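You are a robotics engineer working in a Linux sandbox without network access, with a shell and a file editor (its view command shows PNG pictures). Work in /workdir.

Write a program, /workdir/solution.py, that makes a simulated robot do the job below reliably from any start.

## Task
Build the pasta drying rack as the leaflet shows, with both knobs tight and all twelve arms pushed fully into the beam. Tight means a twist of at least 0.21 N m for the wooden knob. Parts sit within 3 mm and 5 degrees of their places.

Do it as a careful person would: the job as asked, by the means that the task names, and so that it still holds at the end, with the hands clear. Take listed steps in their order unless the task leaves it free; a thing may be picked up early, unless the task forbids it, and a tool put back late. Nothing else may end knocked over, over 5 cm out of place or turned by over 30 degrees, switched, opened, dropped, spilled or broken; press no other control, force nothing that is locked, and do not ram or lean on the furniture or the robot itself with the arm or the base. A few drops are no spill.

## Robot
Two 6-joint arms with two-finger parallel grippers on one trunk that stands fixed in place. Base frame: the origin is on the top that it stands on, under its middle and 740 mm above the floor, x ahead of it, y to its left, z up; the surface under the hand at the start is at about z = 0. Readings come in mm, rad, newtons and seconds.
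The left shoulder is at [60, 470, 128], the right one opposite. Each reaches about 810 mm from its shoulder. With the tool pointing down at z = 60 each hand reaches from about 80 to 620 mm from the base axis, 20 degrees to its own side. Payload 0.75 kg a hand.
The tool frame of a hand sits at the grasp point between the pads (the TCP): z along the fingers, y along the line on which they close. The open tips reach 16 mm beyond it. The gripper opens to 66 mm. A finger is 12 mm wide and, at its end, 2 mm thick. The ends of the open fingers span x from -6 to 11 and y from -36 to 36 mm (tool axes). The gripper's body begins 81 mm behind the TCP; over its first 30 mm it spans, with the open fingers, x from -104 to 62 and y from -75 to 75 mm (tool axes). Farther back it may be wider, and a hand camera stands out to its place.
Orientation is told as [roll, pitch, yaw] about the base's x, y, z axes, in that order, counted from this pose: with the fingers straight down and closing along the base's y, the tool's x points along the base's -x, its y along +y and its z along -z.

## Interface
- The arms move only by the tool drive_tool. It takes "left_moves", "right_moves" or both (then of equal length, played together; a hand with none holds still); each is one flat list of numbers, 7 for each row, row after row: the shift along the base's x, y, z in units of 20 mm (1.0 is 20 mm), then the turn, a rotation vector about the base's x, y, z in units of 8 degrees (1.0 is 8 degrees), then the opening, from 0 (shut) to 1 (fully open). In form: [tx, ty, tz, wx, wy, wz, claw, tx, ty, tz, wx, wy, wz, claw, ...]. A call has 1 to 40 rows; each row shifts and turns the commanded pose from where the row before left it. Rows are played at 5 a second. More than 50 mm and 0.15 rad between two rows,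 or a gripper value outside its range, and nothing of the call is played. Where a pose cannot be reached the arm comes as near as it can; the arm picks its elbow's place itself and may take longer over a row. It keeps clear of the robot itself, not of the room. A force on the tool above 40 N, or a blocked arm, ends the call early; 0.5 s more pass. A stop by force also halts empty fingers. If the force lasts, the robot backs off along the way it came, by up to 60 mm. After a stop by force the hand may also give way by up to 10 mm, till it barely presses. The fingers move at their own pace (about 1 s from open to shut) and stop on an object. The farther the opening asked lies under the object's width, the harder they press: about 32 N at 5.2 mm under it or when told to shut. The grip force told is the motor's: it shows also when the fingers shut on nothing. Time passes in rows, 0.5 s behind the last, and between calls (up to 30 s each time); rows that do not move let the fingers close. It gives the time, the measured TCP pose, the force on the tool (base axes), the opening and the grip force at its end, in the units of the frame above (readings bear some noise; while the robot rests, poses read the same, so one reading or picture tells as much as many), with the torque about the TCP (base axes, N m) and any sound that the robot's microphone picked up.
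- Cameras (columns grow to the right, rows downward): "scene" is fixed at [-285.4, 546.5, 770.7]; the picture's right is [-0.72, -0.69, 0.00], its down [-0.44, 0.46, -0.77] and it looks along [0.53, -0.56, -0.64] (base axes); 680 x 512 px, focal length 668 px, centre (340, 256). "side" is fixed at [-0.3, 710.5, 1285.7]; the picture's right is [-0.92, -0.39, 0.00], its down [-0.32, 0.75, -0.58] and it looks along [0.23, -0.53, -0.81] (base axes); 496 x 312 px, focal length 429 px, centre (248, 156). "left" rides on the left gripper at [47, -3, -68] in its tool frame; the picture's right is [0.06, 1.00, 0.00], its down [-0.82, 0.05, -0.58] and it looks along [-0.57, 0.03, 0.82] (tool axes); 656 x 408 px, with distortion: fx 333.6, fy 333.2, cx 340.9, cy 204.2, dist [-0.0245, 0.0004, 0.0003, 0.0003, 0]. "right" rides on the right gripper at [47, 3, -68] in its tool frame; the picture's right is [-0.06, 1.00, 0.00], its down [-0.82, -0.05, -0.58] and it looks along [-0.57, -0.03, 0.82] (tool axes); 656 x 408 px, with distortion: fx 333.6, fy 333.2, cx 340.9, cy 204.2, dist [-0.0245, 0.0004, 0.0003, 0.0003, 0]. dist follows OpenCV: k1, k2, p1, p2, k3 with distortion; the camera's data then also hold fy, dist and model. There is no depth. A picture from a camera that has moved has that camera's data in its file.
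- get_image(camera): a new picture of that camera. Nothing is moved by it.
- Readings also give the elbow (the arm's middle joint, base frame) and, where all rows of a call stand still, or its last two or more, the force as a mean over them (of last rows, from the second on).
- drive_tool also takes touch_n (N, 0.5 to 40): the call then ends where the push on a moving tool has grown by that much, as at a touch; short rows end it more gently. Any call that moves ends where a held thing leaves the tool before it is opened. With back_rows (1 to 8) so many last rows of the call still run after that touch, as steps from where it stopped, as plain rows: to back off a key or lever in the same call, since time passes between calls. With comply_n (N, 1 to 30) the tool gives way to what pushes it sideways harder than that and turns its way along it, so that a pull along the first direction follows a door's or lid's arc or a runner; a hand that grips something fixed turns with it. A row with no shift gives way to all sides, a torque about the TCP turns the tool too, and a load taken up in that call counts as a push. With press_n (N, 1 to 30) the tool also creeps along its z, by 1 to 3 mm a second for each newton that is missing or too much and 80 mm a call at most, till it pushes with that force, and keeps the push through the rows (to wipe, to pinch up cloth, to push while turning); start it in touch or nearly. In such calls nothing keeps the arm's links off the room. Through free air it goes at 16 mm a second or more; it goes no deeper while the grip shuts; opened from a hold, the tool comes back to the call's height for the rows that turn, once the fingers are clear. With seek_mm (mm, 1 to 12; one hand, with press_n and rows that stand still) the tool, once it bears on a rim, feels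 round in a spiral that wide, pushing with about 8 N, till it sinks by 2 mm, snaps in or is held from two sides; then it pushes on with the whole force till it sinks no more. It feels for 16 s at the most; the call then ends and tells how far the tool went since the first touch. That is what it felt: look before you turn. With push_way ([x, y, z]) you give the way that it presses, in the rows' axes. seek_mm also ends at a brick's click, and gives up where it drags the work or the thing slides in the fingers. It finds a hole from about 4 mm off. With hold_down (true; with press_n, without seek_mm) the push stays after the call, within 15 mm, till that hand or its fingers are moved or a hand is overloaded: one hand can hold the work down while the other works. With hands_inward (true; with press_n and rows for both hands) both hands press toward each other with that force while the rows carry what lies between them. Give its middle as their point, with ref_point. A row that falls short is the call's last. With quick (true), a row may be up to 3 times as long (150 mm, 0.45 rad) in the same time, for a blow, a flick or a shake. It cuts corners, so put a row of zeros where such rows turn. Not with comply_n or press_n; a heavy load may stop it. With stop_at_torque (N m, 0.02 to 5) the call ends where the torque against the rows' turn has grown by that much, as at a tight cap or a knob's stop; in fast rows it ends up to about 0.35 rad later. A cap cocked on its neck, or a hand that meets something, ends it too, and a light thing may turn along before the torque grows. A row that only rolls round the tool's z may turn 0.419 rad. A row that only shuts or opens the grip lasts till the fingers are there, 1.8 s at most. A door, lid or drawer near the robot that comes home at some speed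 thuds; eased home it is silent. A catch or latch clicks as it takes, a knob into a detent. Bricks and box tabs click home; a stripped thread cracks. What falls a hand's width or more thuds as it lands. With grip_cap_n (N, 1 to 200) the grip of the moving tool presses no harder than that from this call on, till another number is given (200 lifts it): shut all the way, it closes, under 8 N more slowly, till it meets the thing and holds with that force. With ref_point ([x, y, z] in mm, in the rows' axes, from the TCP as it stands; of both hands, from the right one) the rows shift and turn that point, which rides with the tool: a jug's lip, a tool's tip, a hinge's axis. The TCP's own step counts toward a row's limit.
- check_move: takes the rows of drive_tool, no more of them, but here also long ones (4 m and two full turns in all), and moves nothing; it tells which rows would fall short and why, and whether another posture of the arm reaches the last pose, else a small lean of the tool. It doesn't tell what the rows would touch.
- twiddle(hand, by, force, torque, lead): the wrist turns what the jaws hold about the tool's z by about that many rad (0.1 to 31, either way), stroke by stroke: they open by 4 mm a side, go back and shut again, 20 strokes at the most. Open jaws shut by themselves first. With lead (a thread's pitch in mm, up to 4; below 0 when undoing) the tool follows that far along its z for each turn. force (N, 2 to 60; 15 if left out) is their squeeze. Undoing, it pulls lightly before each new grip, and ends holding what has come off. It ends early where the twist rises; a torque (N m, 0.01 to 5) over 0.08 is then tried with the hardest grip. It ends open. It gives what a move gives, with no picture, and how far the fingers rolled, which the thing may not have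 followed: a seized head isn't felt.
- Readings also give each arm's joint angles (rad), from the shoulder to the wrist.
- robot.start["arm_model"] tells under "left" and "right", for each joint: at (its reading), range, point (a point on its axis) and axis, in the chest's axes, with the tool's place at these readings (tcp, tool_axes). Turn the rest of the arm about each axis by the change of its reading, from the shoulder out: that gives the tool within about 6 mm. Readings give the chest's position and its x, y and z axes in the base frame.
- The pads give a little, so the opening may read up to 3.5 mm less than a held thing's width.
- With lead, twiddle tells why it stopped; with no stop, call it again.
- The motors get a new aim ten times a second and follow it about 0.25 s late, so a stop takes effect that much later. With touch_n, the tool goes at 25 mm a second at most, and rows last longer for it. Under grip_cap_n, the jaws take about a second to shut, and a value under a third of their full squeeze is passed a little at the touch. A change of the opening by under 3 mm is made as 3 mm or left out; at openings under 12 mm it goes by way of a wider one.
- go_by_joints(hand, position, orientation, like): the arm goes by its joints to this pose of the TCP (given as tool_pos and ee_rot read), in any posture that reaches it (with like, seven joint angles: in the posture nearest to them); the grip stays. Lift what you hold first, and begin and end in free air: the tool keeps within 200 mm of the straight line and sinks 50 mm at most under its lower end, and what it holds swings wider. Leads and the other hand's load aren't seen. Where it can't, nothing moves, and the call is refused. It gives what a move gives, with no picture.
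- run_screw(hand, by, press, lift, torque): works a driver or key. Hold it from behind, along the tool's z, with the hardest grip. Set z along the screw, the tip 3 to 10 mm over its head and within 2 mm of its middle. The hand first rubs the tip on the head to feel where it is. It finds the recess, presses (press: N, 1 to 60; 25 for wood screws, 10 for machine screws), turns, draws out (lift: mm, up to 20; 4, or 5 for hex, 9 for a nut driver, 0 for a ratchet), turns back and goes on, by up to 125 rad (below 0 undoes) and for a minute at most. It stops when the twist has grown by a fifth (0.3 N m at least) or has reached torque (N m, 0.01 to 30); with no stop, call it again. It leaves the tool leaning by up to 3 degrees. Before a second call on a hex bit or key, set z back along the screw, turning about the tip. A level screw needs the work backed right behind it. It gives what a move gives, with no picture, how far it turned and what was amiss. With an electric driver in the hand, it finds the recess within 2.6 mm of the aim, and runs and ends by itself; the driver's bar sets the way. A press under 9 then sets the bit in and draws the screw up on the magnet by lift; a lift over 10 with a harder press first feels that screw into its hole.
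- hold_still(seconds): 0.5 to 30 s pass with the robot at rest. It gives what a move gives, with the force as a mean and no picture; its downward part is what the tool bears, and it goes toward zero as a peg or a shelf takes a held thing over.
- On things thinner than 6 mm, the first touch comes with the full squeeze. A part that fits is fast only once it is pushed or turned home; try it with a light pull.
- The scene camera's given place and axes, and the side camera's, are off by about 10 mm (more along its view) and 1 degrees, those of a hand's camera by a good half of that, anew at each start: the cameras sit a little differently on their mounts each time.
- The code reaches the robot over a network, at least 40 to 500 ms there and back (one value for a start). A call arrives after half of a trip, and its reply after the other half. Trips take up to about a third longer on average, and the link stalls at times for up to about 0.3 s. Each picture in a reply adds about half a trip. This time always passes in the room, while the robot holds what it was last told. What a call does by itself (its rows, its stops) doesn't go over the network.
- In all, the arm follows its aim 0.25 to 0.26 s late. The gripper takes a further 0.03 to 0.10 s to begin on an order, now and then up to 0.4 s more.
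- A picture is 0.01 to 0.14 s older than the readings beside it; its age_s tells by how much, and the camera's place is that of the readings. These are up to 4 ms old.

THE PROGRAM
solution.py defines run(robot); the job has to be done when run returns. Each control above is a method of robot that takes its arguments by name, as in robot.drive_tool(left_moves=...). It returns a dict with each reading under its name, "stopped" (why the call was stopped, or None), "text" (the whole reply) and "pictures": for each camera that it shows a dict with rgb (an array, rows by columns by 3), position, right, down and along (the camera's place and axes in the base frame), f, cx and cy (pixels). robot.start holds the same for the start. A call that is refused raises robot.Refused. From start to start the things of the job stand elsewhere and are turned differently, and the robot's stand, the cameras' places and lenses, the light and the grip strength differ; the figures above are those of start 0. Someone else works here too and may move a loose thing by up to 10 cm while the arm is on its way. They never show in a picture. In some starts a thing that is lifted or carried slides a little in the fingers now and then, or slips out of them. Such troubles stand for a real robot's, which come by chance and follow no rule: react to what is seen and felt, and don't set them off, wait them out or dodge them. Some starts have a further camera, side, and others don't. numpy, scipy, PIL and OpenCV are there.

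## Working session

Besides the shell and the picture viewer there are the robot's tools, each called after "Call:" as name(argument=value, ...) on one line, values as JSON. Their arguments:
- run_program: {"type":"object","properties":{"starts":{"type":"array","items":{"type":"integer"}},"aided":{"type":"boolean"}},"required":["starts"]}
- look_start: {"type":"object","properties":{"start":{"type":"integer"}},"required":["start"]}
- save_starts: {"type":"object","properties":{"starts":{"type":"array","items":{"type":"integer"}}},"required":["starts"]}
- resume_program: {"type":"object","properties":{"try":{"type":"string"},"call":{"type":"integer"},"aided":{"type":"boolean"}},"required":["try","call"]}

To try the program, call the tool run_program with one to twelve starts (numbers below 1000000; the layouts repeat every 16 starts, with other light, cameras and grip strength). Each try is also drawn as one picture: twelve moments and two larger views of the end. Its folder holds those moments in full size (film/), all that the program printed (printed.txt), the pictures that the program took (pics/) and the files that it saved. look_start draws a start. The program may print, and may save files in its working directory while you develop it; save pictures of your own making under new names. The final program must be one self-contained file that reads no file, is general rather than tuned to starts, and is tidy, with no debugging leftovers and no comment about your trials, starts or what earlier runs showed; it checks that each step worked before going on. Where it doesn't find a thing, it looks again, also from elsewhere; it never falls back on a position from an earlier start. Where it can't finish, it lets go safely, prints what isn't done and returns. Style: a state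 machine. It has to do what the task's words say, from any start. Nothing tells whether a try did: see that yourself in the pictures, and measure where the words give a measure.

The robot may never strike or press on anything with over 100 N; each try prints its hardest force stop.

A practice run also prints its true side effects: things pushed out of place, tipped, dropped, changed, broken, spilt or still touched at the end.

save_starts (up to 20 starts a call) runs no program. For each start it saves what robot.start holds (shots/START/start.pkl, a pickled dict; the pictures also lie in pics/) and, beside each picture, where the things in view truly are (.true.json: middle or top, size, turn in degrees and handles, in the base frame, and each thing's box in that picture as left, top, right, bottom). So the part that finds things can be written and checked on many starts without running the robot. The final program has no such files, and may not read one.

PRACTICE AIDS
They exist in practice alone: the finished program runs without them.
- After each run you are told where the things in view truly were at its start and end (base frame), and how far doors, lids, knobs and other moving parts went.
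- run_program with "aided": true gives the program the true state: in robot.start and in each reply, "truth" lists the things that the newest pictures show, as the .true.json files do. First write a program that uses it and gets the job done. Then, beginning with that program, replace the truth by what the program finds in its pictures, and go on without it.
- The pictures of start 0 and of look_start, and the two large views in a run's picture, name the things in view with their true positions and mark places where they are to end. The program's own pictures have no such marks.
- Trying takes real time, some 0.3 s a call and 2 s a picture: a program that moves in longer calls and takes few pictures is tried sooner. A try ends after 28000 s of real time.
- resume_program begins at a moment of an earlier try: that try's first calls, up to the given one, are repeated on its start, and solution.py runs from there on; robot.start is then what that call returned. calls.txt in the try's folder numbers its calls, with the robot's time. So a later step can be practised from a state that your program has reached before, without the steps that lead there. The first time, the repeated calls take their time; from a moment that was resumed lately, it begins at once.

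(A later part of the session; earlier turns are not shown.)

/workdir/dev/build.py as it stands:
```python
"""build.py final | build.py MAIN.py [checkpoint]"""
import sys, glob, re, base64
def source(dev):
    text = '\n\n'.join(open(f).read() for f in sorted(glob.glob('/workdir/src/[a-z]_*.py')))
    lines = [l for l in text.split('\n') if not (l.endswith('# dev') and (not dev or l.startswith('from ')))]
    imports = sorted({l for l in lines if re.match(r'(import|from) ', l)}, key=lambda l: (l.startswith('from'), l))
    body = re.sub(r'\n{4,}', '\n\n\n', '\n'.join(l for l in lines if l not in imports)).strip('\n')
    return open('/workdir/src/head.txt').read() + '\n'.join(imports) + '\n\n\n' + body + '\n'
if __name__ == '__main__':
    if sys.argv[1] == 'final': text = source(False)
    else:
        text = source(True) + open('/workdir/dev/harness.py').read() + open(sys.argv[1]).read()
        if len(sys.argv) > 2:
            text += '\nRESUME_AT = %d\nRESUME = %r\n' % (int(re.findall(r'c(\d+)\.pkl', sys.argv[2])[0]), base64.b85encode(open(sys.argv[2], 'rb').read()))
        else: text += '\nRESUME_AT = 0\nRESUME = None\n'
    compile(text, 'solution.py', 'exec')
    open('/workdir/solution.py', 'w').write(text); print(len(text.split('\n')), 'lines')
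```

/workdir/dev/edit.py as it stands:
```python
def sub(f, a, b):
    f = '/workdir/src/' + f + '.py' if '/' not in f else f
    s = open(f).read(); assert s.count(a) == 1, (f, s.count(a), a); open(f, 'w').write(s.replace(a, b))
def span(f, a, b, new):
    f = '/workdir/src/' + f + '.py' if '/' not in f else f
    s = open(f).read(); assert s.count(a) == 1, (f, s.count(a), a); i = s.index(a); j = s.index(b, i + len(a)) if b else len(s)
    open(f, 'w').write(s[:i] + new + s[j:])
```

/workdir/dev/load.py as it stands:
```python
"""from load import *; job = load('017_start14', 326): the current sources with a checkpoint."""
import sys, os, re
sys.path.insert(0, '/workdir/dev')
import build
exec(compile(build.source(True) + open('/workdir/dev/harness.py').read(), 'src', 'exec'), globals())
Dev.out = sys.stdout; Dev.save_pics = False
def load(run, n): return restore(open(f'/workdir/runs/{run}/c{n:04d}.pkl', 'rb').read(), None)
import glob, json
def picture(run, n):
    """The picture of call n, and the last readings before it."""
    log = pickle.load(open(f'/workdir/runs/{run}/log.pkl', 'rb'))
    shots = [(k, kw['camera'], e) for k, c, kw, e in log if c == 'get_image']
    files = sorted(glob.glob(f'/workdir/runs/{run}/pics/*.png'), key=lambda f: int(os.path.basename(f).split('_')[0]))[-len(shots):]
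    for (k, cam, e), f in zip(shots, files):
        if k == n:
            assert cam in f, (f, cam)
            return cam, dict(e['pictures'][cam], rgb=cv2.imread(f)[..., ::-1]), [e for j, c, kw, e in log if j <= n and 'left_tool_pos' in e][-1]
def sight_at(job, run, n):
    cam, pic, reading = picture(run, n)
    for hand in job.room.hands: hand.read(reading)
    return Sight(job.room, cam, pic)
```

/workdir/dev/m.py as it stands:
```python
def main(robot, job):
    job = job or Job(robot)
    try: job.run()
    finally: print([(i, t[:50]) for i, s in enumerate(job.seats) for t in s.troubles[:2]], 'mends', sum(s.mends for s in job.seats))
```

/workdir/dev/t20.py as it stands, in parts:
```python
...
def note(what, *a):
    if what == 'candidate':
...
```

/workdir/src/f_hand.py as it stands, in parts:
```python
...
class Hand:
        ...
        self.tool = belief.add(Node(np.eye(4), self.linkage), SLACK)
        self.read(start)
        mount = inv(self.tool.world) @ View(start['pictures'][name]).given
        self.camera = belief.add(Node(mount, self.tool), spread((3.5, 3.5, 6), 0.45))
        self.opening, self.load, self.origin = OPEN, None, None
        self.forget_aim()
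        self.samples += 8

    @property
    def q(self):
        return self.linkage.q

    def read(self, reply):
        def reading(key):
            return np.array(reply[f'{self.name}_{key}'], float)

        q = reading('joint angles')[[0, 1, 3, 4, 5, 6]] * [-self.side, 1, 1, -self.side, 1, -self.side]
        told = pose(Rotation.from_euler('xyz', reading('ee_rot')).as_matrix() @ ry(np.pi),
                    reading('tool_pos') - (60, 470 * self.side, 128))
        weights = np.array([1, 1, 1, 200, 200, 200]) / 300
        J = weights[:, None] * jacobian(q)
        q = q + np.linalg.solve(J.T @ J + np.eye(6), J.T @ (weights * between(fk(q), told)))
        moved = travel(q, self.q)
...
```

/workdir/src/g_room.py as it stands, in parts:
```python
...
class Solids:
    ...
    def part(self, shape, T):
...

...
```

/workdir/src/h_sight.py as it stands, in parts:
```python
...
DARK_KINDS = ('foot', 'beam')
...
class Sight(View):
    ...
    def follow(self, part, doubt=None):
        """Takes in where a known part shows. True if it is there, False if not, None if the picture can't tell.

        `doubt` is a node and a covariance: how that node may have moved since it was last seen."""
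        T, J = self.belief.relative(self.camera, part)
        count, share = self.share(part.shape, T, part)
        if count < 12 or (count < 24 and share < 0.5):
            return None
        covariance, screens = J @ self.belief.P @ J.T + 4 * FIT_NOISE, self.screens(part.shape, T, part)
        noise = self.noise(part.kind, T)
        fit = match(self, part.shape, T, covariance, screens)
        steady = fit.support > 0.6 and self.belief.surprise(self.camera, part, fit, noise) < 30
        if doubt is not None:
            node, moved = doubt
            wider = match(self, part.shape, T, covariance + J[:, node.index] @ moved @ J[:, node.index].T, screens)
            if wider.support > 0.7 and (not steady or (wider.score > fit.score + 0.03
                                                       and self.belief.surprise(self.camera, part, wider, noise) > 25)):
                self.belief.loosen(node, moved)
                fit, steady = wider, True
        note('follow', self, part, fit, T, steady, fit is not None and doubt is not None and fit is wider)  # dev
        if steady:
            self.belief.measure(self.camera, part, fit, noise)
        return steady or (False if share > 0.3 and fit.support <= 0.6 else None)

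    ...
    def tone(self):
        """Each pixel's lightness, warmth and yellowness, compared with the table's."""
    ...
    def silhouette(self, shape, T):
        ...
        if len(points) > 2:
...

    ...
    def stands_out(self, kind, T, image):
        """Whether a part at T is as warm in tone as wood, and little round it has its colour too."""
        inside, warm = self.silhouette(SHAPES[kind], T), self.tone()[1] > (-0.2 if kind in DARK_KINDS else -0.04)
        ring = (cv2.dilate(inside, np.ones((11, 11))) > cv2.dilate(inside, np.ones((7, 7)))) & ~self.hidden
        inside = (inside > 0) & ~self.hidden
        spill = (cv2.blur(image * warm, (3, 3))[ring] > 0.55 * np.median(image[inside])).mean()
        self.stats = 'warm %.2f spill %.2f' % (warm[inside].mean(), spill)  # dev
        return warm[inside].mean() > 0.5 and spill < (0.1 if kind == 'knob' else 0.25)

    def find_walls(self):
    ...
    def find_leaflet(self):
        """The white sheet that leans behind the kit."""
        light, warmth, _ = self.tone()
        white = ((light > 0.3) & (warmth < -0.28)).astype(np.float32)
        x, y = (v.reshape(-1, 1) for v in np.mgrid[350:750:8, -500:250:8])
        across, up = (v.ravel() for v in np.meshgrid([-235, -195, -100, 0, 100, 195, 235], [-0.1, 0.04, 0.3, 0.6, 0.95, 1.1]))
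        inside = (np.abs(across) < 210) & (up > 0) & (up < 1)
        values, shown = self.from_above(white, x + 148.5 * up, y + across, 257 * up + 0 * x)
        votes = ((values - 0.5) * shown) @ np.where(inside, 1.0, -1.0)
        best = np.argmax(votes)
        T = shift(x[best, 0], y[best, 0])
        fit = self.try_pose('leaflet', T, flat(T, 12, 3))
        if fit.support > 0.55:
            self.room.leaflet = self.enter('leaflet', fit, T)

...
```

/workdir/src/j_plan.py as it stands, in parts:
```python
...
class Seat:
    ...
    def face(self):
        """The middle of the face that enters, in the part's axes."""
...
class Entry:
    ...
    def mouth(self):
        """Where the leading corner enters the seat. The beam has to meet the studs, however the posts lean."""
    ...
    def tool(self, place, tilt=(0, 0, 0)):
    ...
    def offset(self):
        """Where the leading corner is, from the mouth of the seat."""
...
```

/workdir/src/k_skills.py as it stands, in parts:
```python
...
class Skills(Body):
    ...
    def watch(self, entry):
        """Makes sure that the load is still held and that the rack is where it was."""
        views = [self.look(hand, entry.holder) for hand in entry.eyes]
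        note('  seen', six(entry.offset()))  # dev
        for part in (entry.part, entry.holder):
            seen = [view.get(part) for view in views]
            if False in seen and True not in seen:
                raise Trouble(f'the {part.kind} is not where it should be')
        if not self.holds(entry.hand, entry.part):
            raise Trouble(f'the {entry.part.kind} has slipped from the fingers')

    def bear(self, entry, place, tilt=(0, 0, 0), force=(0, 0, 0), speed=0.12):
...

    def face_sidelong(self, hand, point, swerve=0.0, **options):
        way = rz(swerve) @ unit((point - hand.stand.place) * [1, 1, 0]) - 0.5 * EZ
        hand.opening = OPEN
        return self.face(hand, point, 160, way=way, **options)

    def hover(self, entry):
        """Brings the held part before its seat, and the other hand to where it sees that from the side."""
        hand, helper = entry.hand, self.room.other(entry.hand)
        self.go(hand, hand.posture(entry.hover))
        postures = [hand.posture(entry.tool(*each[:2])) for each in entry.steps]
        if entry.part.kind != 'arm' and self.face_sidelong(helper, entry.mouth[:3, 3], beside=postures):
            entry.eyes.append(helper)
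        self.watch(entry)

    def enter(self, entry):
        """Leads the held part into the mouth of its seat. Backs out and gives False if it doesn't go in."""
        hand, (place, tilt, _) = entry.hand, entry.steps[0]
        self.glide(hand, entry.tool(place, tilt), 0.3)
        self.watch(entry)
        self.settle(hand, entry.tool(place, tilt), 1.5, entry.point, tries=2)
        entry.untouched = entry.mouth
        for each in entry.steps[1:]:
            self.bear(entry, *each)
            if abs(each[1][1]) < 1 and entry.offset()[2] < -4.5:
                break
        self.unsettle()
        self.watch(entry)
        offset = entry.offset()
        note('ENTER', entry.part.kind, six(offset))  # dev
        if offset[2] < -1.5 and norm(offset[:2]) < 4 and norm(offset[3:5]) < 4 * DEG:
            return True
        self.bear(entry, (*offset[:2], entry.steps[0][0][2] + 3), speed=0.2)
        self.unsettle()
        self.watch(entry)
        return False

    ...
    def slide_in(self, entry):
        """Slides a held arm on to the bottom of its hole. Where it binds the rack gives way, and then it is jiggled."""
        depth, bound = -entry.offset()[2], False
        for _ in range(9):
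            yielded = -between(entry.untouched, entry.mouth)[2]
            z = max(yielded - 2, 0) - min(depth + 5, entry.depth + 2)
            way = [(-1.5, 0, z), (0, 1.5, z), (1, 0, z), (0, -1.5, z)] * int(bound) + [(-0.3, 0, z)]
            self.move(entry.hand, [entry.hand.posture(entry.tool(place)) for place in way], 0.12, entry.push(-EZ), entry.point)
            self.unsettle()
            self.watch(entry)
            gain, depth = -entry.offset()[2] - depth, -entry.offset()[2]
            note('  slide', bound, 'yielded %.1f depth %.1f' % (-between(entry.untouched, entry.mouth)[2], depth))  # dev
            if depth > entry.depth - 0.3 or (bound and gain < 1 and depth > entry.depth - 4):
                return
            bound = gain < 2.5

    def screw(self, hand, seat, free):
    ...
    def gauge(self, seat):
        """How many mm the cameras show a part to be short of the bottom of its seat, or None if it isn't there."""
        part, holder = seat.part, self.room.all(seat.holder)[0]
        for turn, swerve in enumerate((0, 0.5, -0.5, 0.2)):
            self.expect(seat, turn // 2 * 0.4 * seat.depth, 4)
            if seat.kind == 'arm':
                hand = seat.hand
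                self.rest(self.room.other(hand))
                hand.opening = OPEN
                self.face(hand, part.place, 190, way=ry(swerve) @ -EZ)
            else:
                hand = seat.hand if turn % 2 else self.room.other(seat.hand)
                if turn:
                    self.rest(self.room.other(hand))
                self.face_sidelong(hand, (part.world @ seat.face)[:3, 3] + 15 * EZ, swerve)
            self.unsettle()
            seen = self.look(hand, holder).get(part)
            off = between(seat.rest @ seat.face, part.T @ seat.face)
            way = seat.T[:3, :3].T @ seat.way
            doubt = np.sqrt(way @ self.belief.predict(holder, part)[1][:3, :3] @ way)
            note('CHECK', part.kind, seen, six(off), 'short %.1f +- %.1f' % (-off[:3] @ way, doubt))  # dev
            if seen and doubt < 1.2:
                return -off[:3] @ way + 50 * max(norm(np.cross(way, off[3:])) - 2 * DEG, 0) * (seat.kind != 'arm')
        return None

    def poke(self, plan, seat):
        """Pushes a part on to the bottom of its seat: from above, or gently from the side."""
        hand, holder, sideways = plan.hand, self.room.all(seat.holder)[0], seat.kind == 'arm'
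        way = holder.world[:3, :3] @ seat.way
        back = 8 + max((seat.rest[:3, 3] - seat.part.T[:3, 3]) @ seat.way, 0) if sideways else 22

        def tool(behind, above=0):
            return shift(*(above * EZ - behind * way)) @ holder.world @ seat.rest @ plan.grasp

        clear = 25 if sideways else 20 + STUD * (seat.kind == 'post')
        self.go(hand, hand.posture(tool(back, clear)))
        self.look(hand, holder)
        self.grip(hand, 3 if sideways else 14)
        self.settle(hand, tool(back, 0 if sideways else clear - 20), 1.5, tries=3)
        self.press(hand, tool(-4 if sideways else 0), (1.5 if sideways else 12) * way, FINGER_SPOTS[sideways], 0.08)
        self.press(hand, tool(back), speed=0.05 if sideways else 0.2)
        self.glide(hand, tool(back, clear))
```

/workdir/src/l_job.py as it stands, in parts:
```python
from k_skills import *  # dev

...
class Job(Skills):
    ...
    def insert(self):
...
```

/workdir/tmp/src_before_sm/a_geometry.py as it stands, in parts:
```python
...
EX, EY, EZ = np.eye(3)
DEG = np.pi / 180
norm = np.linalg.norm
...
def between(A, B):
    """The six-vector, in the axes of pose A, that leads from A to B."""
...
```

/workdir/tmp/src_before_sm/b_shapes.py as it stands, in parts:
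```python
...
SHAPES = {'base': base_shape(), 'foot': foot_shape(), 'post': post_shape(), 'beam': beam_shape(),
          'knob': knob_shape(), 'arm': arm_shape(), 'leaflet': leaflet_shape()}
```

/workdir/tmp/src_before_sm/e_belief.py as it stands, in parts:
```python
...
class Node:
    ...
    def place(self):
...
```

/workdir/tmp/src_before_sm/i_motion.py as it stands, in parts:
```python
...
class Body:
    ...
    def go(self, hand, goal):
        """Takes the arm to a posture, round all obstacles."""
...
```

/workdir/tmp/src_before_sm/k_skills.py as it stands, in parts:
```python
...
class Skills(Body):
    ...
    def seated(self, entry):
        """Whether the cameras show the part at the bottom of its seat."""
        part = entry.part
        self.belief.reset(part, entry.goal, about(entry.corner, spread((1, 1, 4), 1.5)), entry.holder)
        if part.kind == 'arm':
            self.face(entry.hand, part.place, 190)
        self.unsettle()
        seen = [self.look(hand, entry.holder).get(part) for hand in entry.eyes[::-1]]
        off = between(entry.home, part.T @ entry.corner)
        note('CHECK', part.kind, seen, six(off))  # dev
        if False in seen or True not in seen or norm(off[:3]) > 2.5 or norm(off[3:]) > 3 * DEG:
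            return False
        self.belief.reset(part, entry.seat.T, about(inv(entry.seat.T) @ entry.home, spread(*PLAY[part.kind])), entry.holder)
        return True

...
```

View /workdir/tmp/m.jpg

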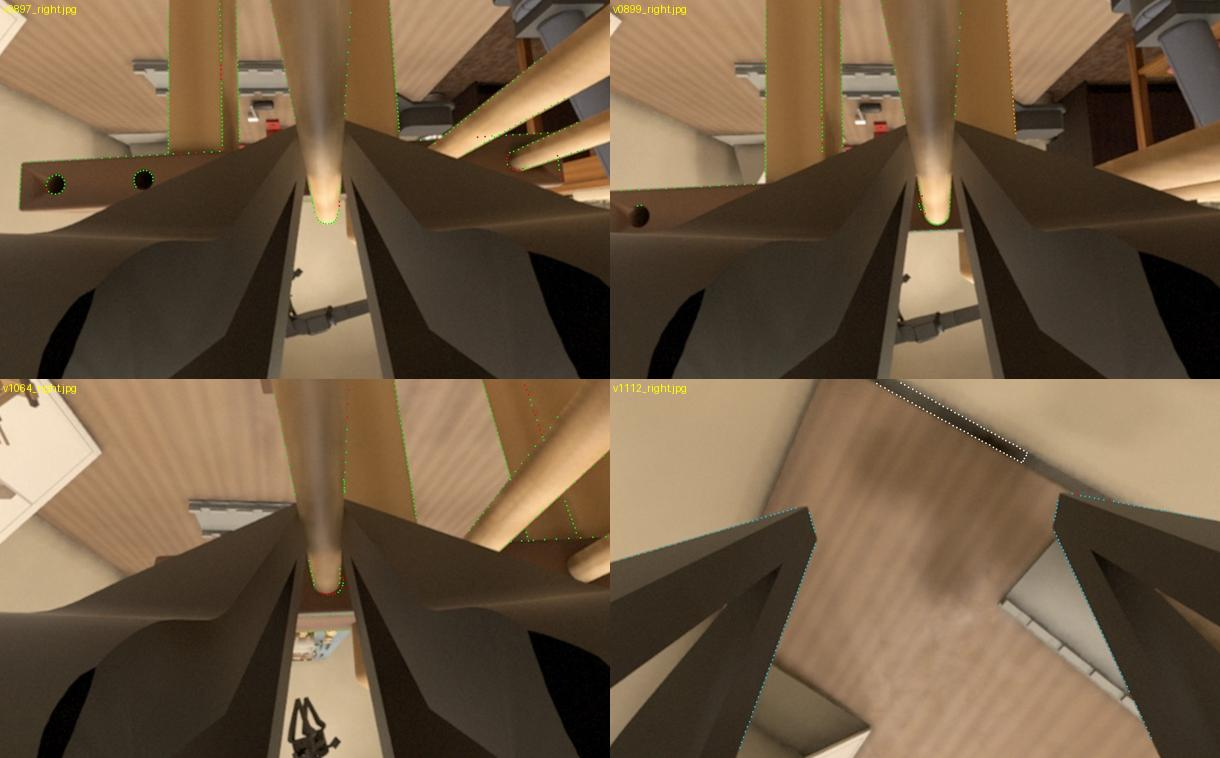

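```bash
cd /workdir; python3 - <<'EOF'
import sys; sys.path.insert(0,'dev')
from edit import *
sub('h_sight', "        if doubt is not None:\n            node, moved = doubt", "        wider = None  # dev\n        if doubt is not None and (share > 0.25 or doubt[0].parent is not None):\n            node, moved = doubt")
sub('h_sight', '''        self.stats = 'warm %.2f spill %.2f' % (warm[inside].mean(), spill)  # dev
        return warm[inside].mean() > 0.5 and spill < (0.1 if kind == 'knob' else 0.25)
''', '''        lighter = np.median(light[inside]) - np.median(light[ring])
        self.stats = 'warm %.2f spill %.2f lighter %.2f' % (warm[inside].mean(), spill, lighter)  # dev
        return warm[inside].mean() > 0.5 and spill < (0.1 if kind == 'knob' else 0.25) and (kind in DARK_KINDS or lighter > 0)
''')
sub('h_sight', "        inside, warm = self.silhouette(SHAPES[kind], T), self.tone()[1] > (", "        light, warmth, _ = self.tone()\n        inside, warm = self.silhouette(SHAPES[kind], T), warmth > (")
sub('h_sight', "is as warm in tone as wood,", "is as light and warm as its wood,")
sub('k_skills', "for hand in entry.eyes]\n        note('  seen'", "for hand in entry.eyes[::-1]]\n        note('  seen'")
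sub('k_skills', "        if entry.part.kind != 'arm' and self.face_sidelong(helper, entry.mouth[:3, 3], beside=postures):\n", "        point, distance = (entry.mouth[:3, 3] + 20 * EZ, 230) if entry.part.kind == 'arm' else (entry.mouth[:3, 3], 160)\n        if self.face_sidelong(helper, point, distance, beside=postures):\n")
sub('k_skills', "def face_sidelong(self, hand, point, swerve=0.0, **options):", "def face_sidelong(self, hand, point, distance, swerve=0.0, **options):")
sub('k_skills', "return self.face(hand, point, 160, way=way, **options)", "return self.face(hand, point, distance, way=way, **options)")
sub('k_skills', "[:3, 3] + 15 * EZ, swerve)", "[:3, 3] + 15 * EZ, 160, swerve)")
sub('k_skills', '''        if offset[2] < -1.5 and norm(offset[:2]) < 4 and norm(offset[3:5]) < 4 * DEG:
            return True
        self.bear(entry, (*offset[:2], entry.steps[0][0][2] + 3), speed=0.2)
''', '''        entered = offset[2] < -1.5 and norm(offset[:2]) < 4 and norm(offset[3:5]) < 4 * DEG
        if entered and (entry.part.kind != 'arm' or self.slide_in(entry)):
            return True
        self.bear(entry, (*entry.offset()[:2], place[2] + 3 + entry.yielded), speed=0.12)
''')
sub('k_skills', '''            yielded = -between(entry.untouched, entry.mouth)[2]
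            z = max(yielded - 2, 0) - min(depth + 5, entry.depth + 2)
''', '''            z = max(entry.yielded - 3, 0) - min(depth + 5, entry.depth + 2)
''')
sub('k_skills', '''            if depth > entry.depth - 0.3 or (bound and gain < 1 and depth > entry.depth - 4):
                return
            bound = gain < 2.5
''', '''            if depth < 1 or depth > entry.depth - (0.3 if gain > 1 else 4 if bound else 2):
                break
            bound = gain < 2.5
        return depth > entry.depth / 2
''')
sub('k_skills', '"""Slides a held arm on to the bottom of its hole. Where it binds the rack gives way, and then it is jiggled."""', '''"""Slides a held arm on to the bottom of its hole, and gives whether it is deep enough to be let go.

        Where it binds the rack gives way, and then it is jiggled."""''')
sub('k_skills', "tool(-4 if sideways else 0)", "tool(-8 if sideways else 0)")
sub('j_plan', '''    @property
    def point(self):''', '''    @property
    def yielded(self):
        """How far the seat has given way since the part first touched it."""
        return max(-between(self.untouched, self.mouth)[2], 0)

    @property
    def point(self):''')
EOF
cd dev; python3 t20.py 015_start0 015_start5 | grep -E "lighter|==" | sed -E 's/.* (left|right|scene) (\w+) .*lighter (\S+).*Y \S+ ?(OK)?/\2 \3 \4/' | sort | awk '{printf "%s; ", $0}' | cut -c1-1500; cd ..; python3 dev/build.py dev/m.py; cd dev; timeout 200 python3 dry.py 0 | tail -3
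```

```text
== 015_start0 [1, 1, 2, 2, 11, 2] [('arm', array([ 461., -536.])), ('arm', array([231., 277.]))]; == 015_start5 [1, 1, 1, 2, 10, 2] [('post', array([367., -71.])), ('post', array([357., -75.])), ('arm', array([ 352., -539.])), ('arm', array([ 475., -547.])), ('arm', array([ 474., -549.])), ('post', array([356., -72.])), ('arm', array([492., 192.]))]; arm -0.22 ; arm -0.23 ; arm -0.35 ; arm 0.02 ; arm 0.17 OK; arm 0.17 OK; arm 0.19 OK; arm 0.20 OK; arm 0.22 OK; arm 0.23 OK; arm 0.24 OK; arm 0.26 OK; arm 0.27 OK; arm 0.27 OK; arm 0.28 OK; arm 0.28 OK; arm 0.30 OK; arm 0.30 OK; arm 0.30 OK; arm 0.31 OK; arm 0.32 OK; arm 0.32 OK; arm 0.32 OK; arm 0.32 OK; arm 0.33 OK; arm 0.33 OK; arm 0.34 OK; arm 0.35 OK; arm 0.35 OK; arm 0.37 OK; arm 0.37 OK; base 0.25 OK; base 0.38 OK; beam -0.01 OK; beam -0.17 OK; beam 0.02 OK; foot -0.31 OK; foot -0.41 OK; foot -0.48 OK; foot -0.56 OK; knob 0.04 OK; knob 0.11 OK; knob 0.28 OK; knob 0.29 OK; knob 0.31 OK; knob 0.40 OK; post 0.03 OK; post 0.10 OK; post 0.11 OK; post 0.29 OK; post 0.34 OK; post 0.44 OK; post 0.64 OK; 
2385 lines
Given up, since no hand can take the post. Not fitted: 2 x foot, 2 x post, 1 x beam, 2 x knob, 12 x arm.
[(0, 'no hand can take the post'), (0, 'no hand can take the post')] mends 0
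calls 48 real 22 s, cpu 28 s
```

```bash
cd /workdir && ls && wc -l src/* solution.py && cat dev/m.py && cat dev/build.py && cat dev/g.sh
```

```text
dev
pics
runs
shots
solution.py
src
start0
tmp
   101 src/a_geometry.py
   146 src/b_shapes.py
   245 src/c_match.py
    53 src/d_arm.py
   124 src/e_belief.py
   169 src/f_hand.py
   167 src/g_room.py
   274 src/h_sight.py
     1 src/head.txt
   119 src/i_motion.py
   320 src/j_plan.py
   328 src/k_skills.py
   263 src/l_job.py
  2384 solution.py
  4694 total
def main(robot, job):
    job = job or Job(robot)
    try: job.run()
    finally: print([(i, t[:50]) for i, s in enumerate(job.seats) for t in s.troubles[:2]], 'mends', sum(s.mends for s in job.seats))
"""build.py final | build.py MAIN.py [checkpoint]"""
import sys, glob, re, base64
def source(dev):
    text = '\n\n'.join(open(f).read() for f in sorted(glob.glob('/workdir/src/[a-z]_*.py')))
    lines = [l for l in text.split('\n') if not (l.endswith('# dev') and (not dev or l.startswith('from ')))]
    imports = sorted({l for l in lines if re.match(r'(import|from) ', l)}, key=lambda l: (l.startswith('from'), l))
    body = re.sub(r'\n{4,}', '\n\n\n', '\n'.join(l for l in lines if l not in imports)).strip('\n')
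    return open('/workdir/src/head.txt').read() + '\n'.join(imports) + '\n\n\n' + body + '\n'
if __name__ == '__main__':
    if sys.argv[1] == 'final': text = source(False)
    else:
        text = source(True) + open('/workdir/dev/harness.py').read() + open(sys.argv[1]).read()
        if len(sys.argv) > 2:
            text += '\nRESUME_AT = %d\nRESUME = %r\n' % (int(re.findall(r'c(\d+)\.pkl', sys.argv[2])[0]), base64.b85encode(open(sys.argv[2], 'rb').read()))
        else: text += '\nRESUME_AT = 0\nRESUME = None\n'
    compile(text, 'solution.py', 'exec')
    open('/workdir/solution.py', 'w').write(text); print(len(text.split('\n')), 'lines')
#!/bin/bash
# g.sh RUN [from] [to] [pattern]
awk -v a=${2:-0} -v b=${3:-99999} '$1+0>=a && $1+0<=b' /workdir/runs/$1/notes.txt | grep -E "${4:-STATE|FOUND \[|ENTER|SHORT|RELEASED|CHECK|bear|stopped|seen|MISSING|TROUBLE}" | cut -c1-${W:-130}
```

```bash
cd /workdir && cat src/l_job.py
```

```text
from k_skills import *  # dev


# ---------------------------------------------------------------- the job

BIG = ('base', 'beam', 'post', 'foot')
SPOTS = ((170, -250), (340, -530), (600, -540), (330, 0), (380, 220), (600, 220), (130, 130))   # these cover the table
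PATIENCE = 8   # troubles with one part before the job is given up


class Job(Skills):
    """The state machine. Each state is a method that gives the name of the next one."""

    def __init__(self, robot):
        super().__init__(robot)
        self.planner, self.seats, self.rng = Planner(self.room), seats(), np.random.default_rng(0)
        self.state, self.seat, self.plan, self.entry, self.inspected = 'survey', self.seats[0], None, None, False

    def run(self):
        while self.state is not None:
            note('checkpoint', self)  # dev
            note('STATE', self.state, self.seat.kind, self.seats.index(self.seat))  # dev
            try:
                self.state = getattr(self, self.state)()
            except Trouble as trouble:
                note('TROUBLE', trouble)  # dev
                self.seat.troubles.append(str(trouble))
                self.state = 'recover' if len(self.seat.troubles) < PATIENCE else 'finish'

    # -- helpers

    def view(self, hand, point, distance, tumbled=False, **options):
        """Takes in all that shows round a point of the table."""
        if self.face(hand, np.array([*point[:2], 0.0]), distance, **options):
            sight = self.photograph(hand.name)
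            sight.follow_fingers(hand)
            sight.follow_all(self.room.parts)
            sight.discover(COUNTS, tumbled)

    def loose(self, kind=None):
        return [part for part in self.room.parts if part.seat is None and part.kind != 'base' and kind in (None, part.kind)]

    def in_the_way(self, keep_free):
        solids = Solids()
        for shape, T in keep_free:
            solids.part(shape, T)
        return [part for part in self.loose() for balls in [part.balls(part.world)]
                if solids.distance(balls[:, :3], balls[:, 3]) < 10]

    def park(self, part, keep_free):
        self.plan = self.planner.aside(part, next(seat for seat in self.seats if seat.kind == part.kind and not seat.part), keep_free)
        if self.plan.hand is None:
            raise Trouble(f'no hand can take the {part.kind}')
        return 'set_aside'

    def free(self, hand):
        """Empties a hand without dropping anything, and takes it off what it touches."""
        part = hand.load
        if part is not None:
            self.grip(hand, 0)
        if part is None:
            self.draw_back(hand)
        elif part.seat is not None:
            self.let_go(hand, part.seat)
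        elif self.holds(hand, part):
            holder = self.room.all(self.seat.holder)[0].world
            entering = part.kind == 'arm' and norm(part.place - (holder @ self.seat.T)[:3, 3]) < 50
            self.glide(hand, shift(*(holder[:3, :3] @ self.seat.way * -25 if entering else 35 * EZ)) @ hand.tool.world, 0.2)
            self.lay_down(hand, hand.origin)
        else:
            self.room.forget(part)
            hand.load = None
            self.draw_back(hand)

    def find_rack(self, hand):
        """Makes sure of where the rack stands, however it may have been pushed."""
        base = self.room.base
        for _ in range(4):
            hand.opening = OPEN
            self.face(hand, base.place, 330, way=self.rng.normal((0, -0.6 * hand.side, -1), 0.2))
            sight = self.photograph(hand.name)
            if sight.follow(base, (base, flat(base.T, 8, 4))) or sight.follow(base, (base, flat(base.T, 40, 10))):
                self.unsettle()
                sight.follow_all([part for part in self.room.parts if part is not base])
                return
        raise Trouble('the base of the rack is nowhere to be seen')

    def push_home(self):
        plan = self.planner.poking(self.seat)
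        if not np.isfinite(plan.cost):
            raise Trouble(f'no hand can push the {self.seat.kind} home')
        if plan.hand is not self.seat.hand:
            self.rest(self.seat.hand)
        self.poke(plan, self.seat)

    # -- states

    def survey(self):
        room, pictures = self.room, self.robot.start['pictures']
        scene = Sight(room, 'scene', pictures['scene'])
        scene.find_leaflet()
        scene.discover(BIG)
        scene.find_walls()
        for hand in room.hands[::-1]:
            Sight(room, hand.name, pictures[hand.name]).follow_fingers(hand)
            hand.opening = 30
            self.view(hand, (330, -80 + 70 * hand.side), 310)
            hand.opening = OPEN
            self.view(hand, (330, -60 + 100 * hand.side), 280, unlike=hand.q)
            for spot in SPOTS:
                if hand.side * spot[1] > 0:
                    self.view(hand, spot, 350)
            self.rest(hand)
        scene.find_walls()
        room.trays = [arm.world for arm in room.all('arm')]
        note('FOUND', [len(room.all(k)) for k in COUNTS], room.back_wall, room.right_wall)  # dev
        return 'choose'

    def search(self):
        """Looks for a missing part at the next place that promises it."""
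        _, spot = self.room.hints.pop()
        hand = self.room.hands[int(spot[1] < self.rng.uniform(-150, 50))]
        self.rest(self.room.other(hand))
        hand.opening = OPEN
        self.view(hand, spot, self.rng.uniform(260, 400), True, way=self.rng.normal(-EZ, 0.15), unlike=hand.q)
        return 'choose'

    def choose(self):
        """Decides what to do next for the first seat that isn't done."""
        room = self.room
        if all(seat.done for seat in self.seats):
            return 'finish' if self.inspected else 'inspect'
        self.seat = seat = next(seat for seat in self.seats if not seat.done)
        room.hints = [(kind, spot) for kind, spot in room.hints if room.missing(kind)]
        if room.hints:
            return 'search'
        if seat.part is not None:
            return 'check'
        for kind in ('base', 'beam', seat.kind):
            if room.missing(kind) and (kind != seat.kind or not self.loose(kind) or len(seat.troubles) % 4 == 1):
                room.hints += [(kind, spot) for spot in SPOTS]
                raise Trouble(f'a part is nowhere to be seen: {kind}')
        rack = [(SHAPES['base'], np.eye(4))] + [(SHAPES['foot'], each.T) for each in self.seats if each.kind == 'foot']
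        trip = between(room.base.world, WORK_PLACE)
        track = [(shape, room.base.world @ step(t * trip) @ T) for shape, T in rack for t in np.linspace(0, 1, 5)]
        if seat.kind == 'foot':
            for part in self.in_the_way([(SHAPES['foot'], room.base.world @ seat.T)]):
                return self.park(part, track)
        if seat.kind == 'beam' and not self.planner.rack_is_handy():
            for part in self.in_the_way(track):
                return self.park(part, track)
            return 'shift_rack'
        self.plan = min((self.planner.direct(part, part.world, seat) for part in self.loose(seat.kind)), key=lambda plan: plan.cost)
        if self.plan.hand is None:
            return self.park(self.rng.choice(self.loose(seat.kind)), track)
        return 'fetch'

    def shift_rack(self):
        plan = self.planner.dragging(WORK_PLACE)
        if not np.isfinite(plan.cost):
            raise Trouble('no hand can move the rack')
        self.rest(self.room.other(plan.hand))
        self.drag(plan)
        return 'choose'

    def set_aside(self):
        self.rest(self.room.other(self.plan.hand))
        self.take(self.plan)
        self.lay_down(self.plan.hand, self.plan.goal)
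        return 'choose'

    def fetch(self):
        self.rest(self.room.other(self.plan.hand))
        self.take(self.plan)
        return 'insert'

    def insert(self):
        seat, entries = self.seat, self.planner.entries(self.plan, self.seat)
        if not entries:
            raise Trouble(f'the {seat.kind} cannot be led in with this grasp')
        self.hover(entries[0])
        for attempt in range(6):
            self.entry = entries[attempt // 2 % len(entries)]
            self.entry.eyes = entries[0].eyes
            if self.enter(self.entry):
                seat.part, seat.hand, seat.mends, self.plan.part.seat = self.plan.part, self.plan.hand, 0, seat
                return 'fasten'
        raise Trouble(f'the {seat.kind} does not go in')

    def fasten(self):
        entry, seat, self.inspected = self.entry, self.seat, False
        if seat.kind == 'knob':
            self.bear(entry, (*entry.offset()[:2], -4), force=(0, 0, -2))
            self.screw(seat.hand, seat, FREE_RUN)
        elif seat.kind == 'arm':
            self.slide_in(entry)
        elif seat.kind != 'foot':
            self.slide_home(entry)
        self.let_go(seat.hand, seat)
        if seat.kind == 'foot':
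            self.push_home()
        return 'check'

    def check(self):
        seat, short = self.seat, self.gauge(self.seat)
        if short is None:
            self.room.forget(seat.part)
            seat.part, seat.tight = None, False
            raise Trouble(f'the {seat.kind} is not in its seat')
        if short > min(1.0 + 0.4 * seat.mends, 2.2) + 0.8 * (seat.kind != 'arm') or (seat.kind == 'knob' and not seat.tight):
            return 'mend'
        seat.done = True
        self.expect(seat)
        if seat.kind == 'knob' and all(each.done for each in self.seats if each.kind == 'knob'):
            self.clamp()
        return 'choose'

    def mend(self):
        seat, self.inspected = self.seat, False
        seat.mends += 1
        if seat.mends % 4 == 0:
            raise Trouble(f'the {seat.kind} does not go home')
        self.rest(self.room.other(seat.hand))
        if seat.kind == 'knob':
            self.screw_on(seat.hand, seat)
        else:
            self.push_home()
        return 'check'

    def inspect(self):
        """Has every arm checked once more, since work on one may have shaken another."""
        for seat in self.seats:
            seat.done = seat.kind != 'arm'
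        self.inspected = True
        return 'choose'

    def recover(self):
        hands = sorted(self.room.hands, key=lambda hand: hand.load is not None)
        for hand in hands:
            self.free(hand)
            self.rest(hand)
        if not self.room.missing('base'):
            self.find_rack(self.room.hands[1 - len(self.seat.troubles) // 2 % 2])
        return 'choose'

    def finish(self):
        """Leaves the hands empty and clear, and tells what isn't done."""
        for hand in sorted(self.room.hands, key=lambda hand: hand.load is not None) * 2:
            try:
                self.free(hand)
                self.rest(hand)
            except Trouble as trouble:
                print(f'The {hand.name} hand is not clear yet: {trouble}.')
        undone = [seat.kind for seat in self.seats if not seat.done]
        if undone:
            counts = ', '.join(f'{undone.count(kind)} x {kind}' for kind in dict.fromkeys(undone))
            print(f'Given up, since {self.seat.troubles[-1]}. Not fitted: {counts}.')
        else:
            print('The rack is built.')


def run(robot):
    Job(robot).run()
```

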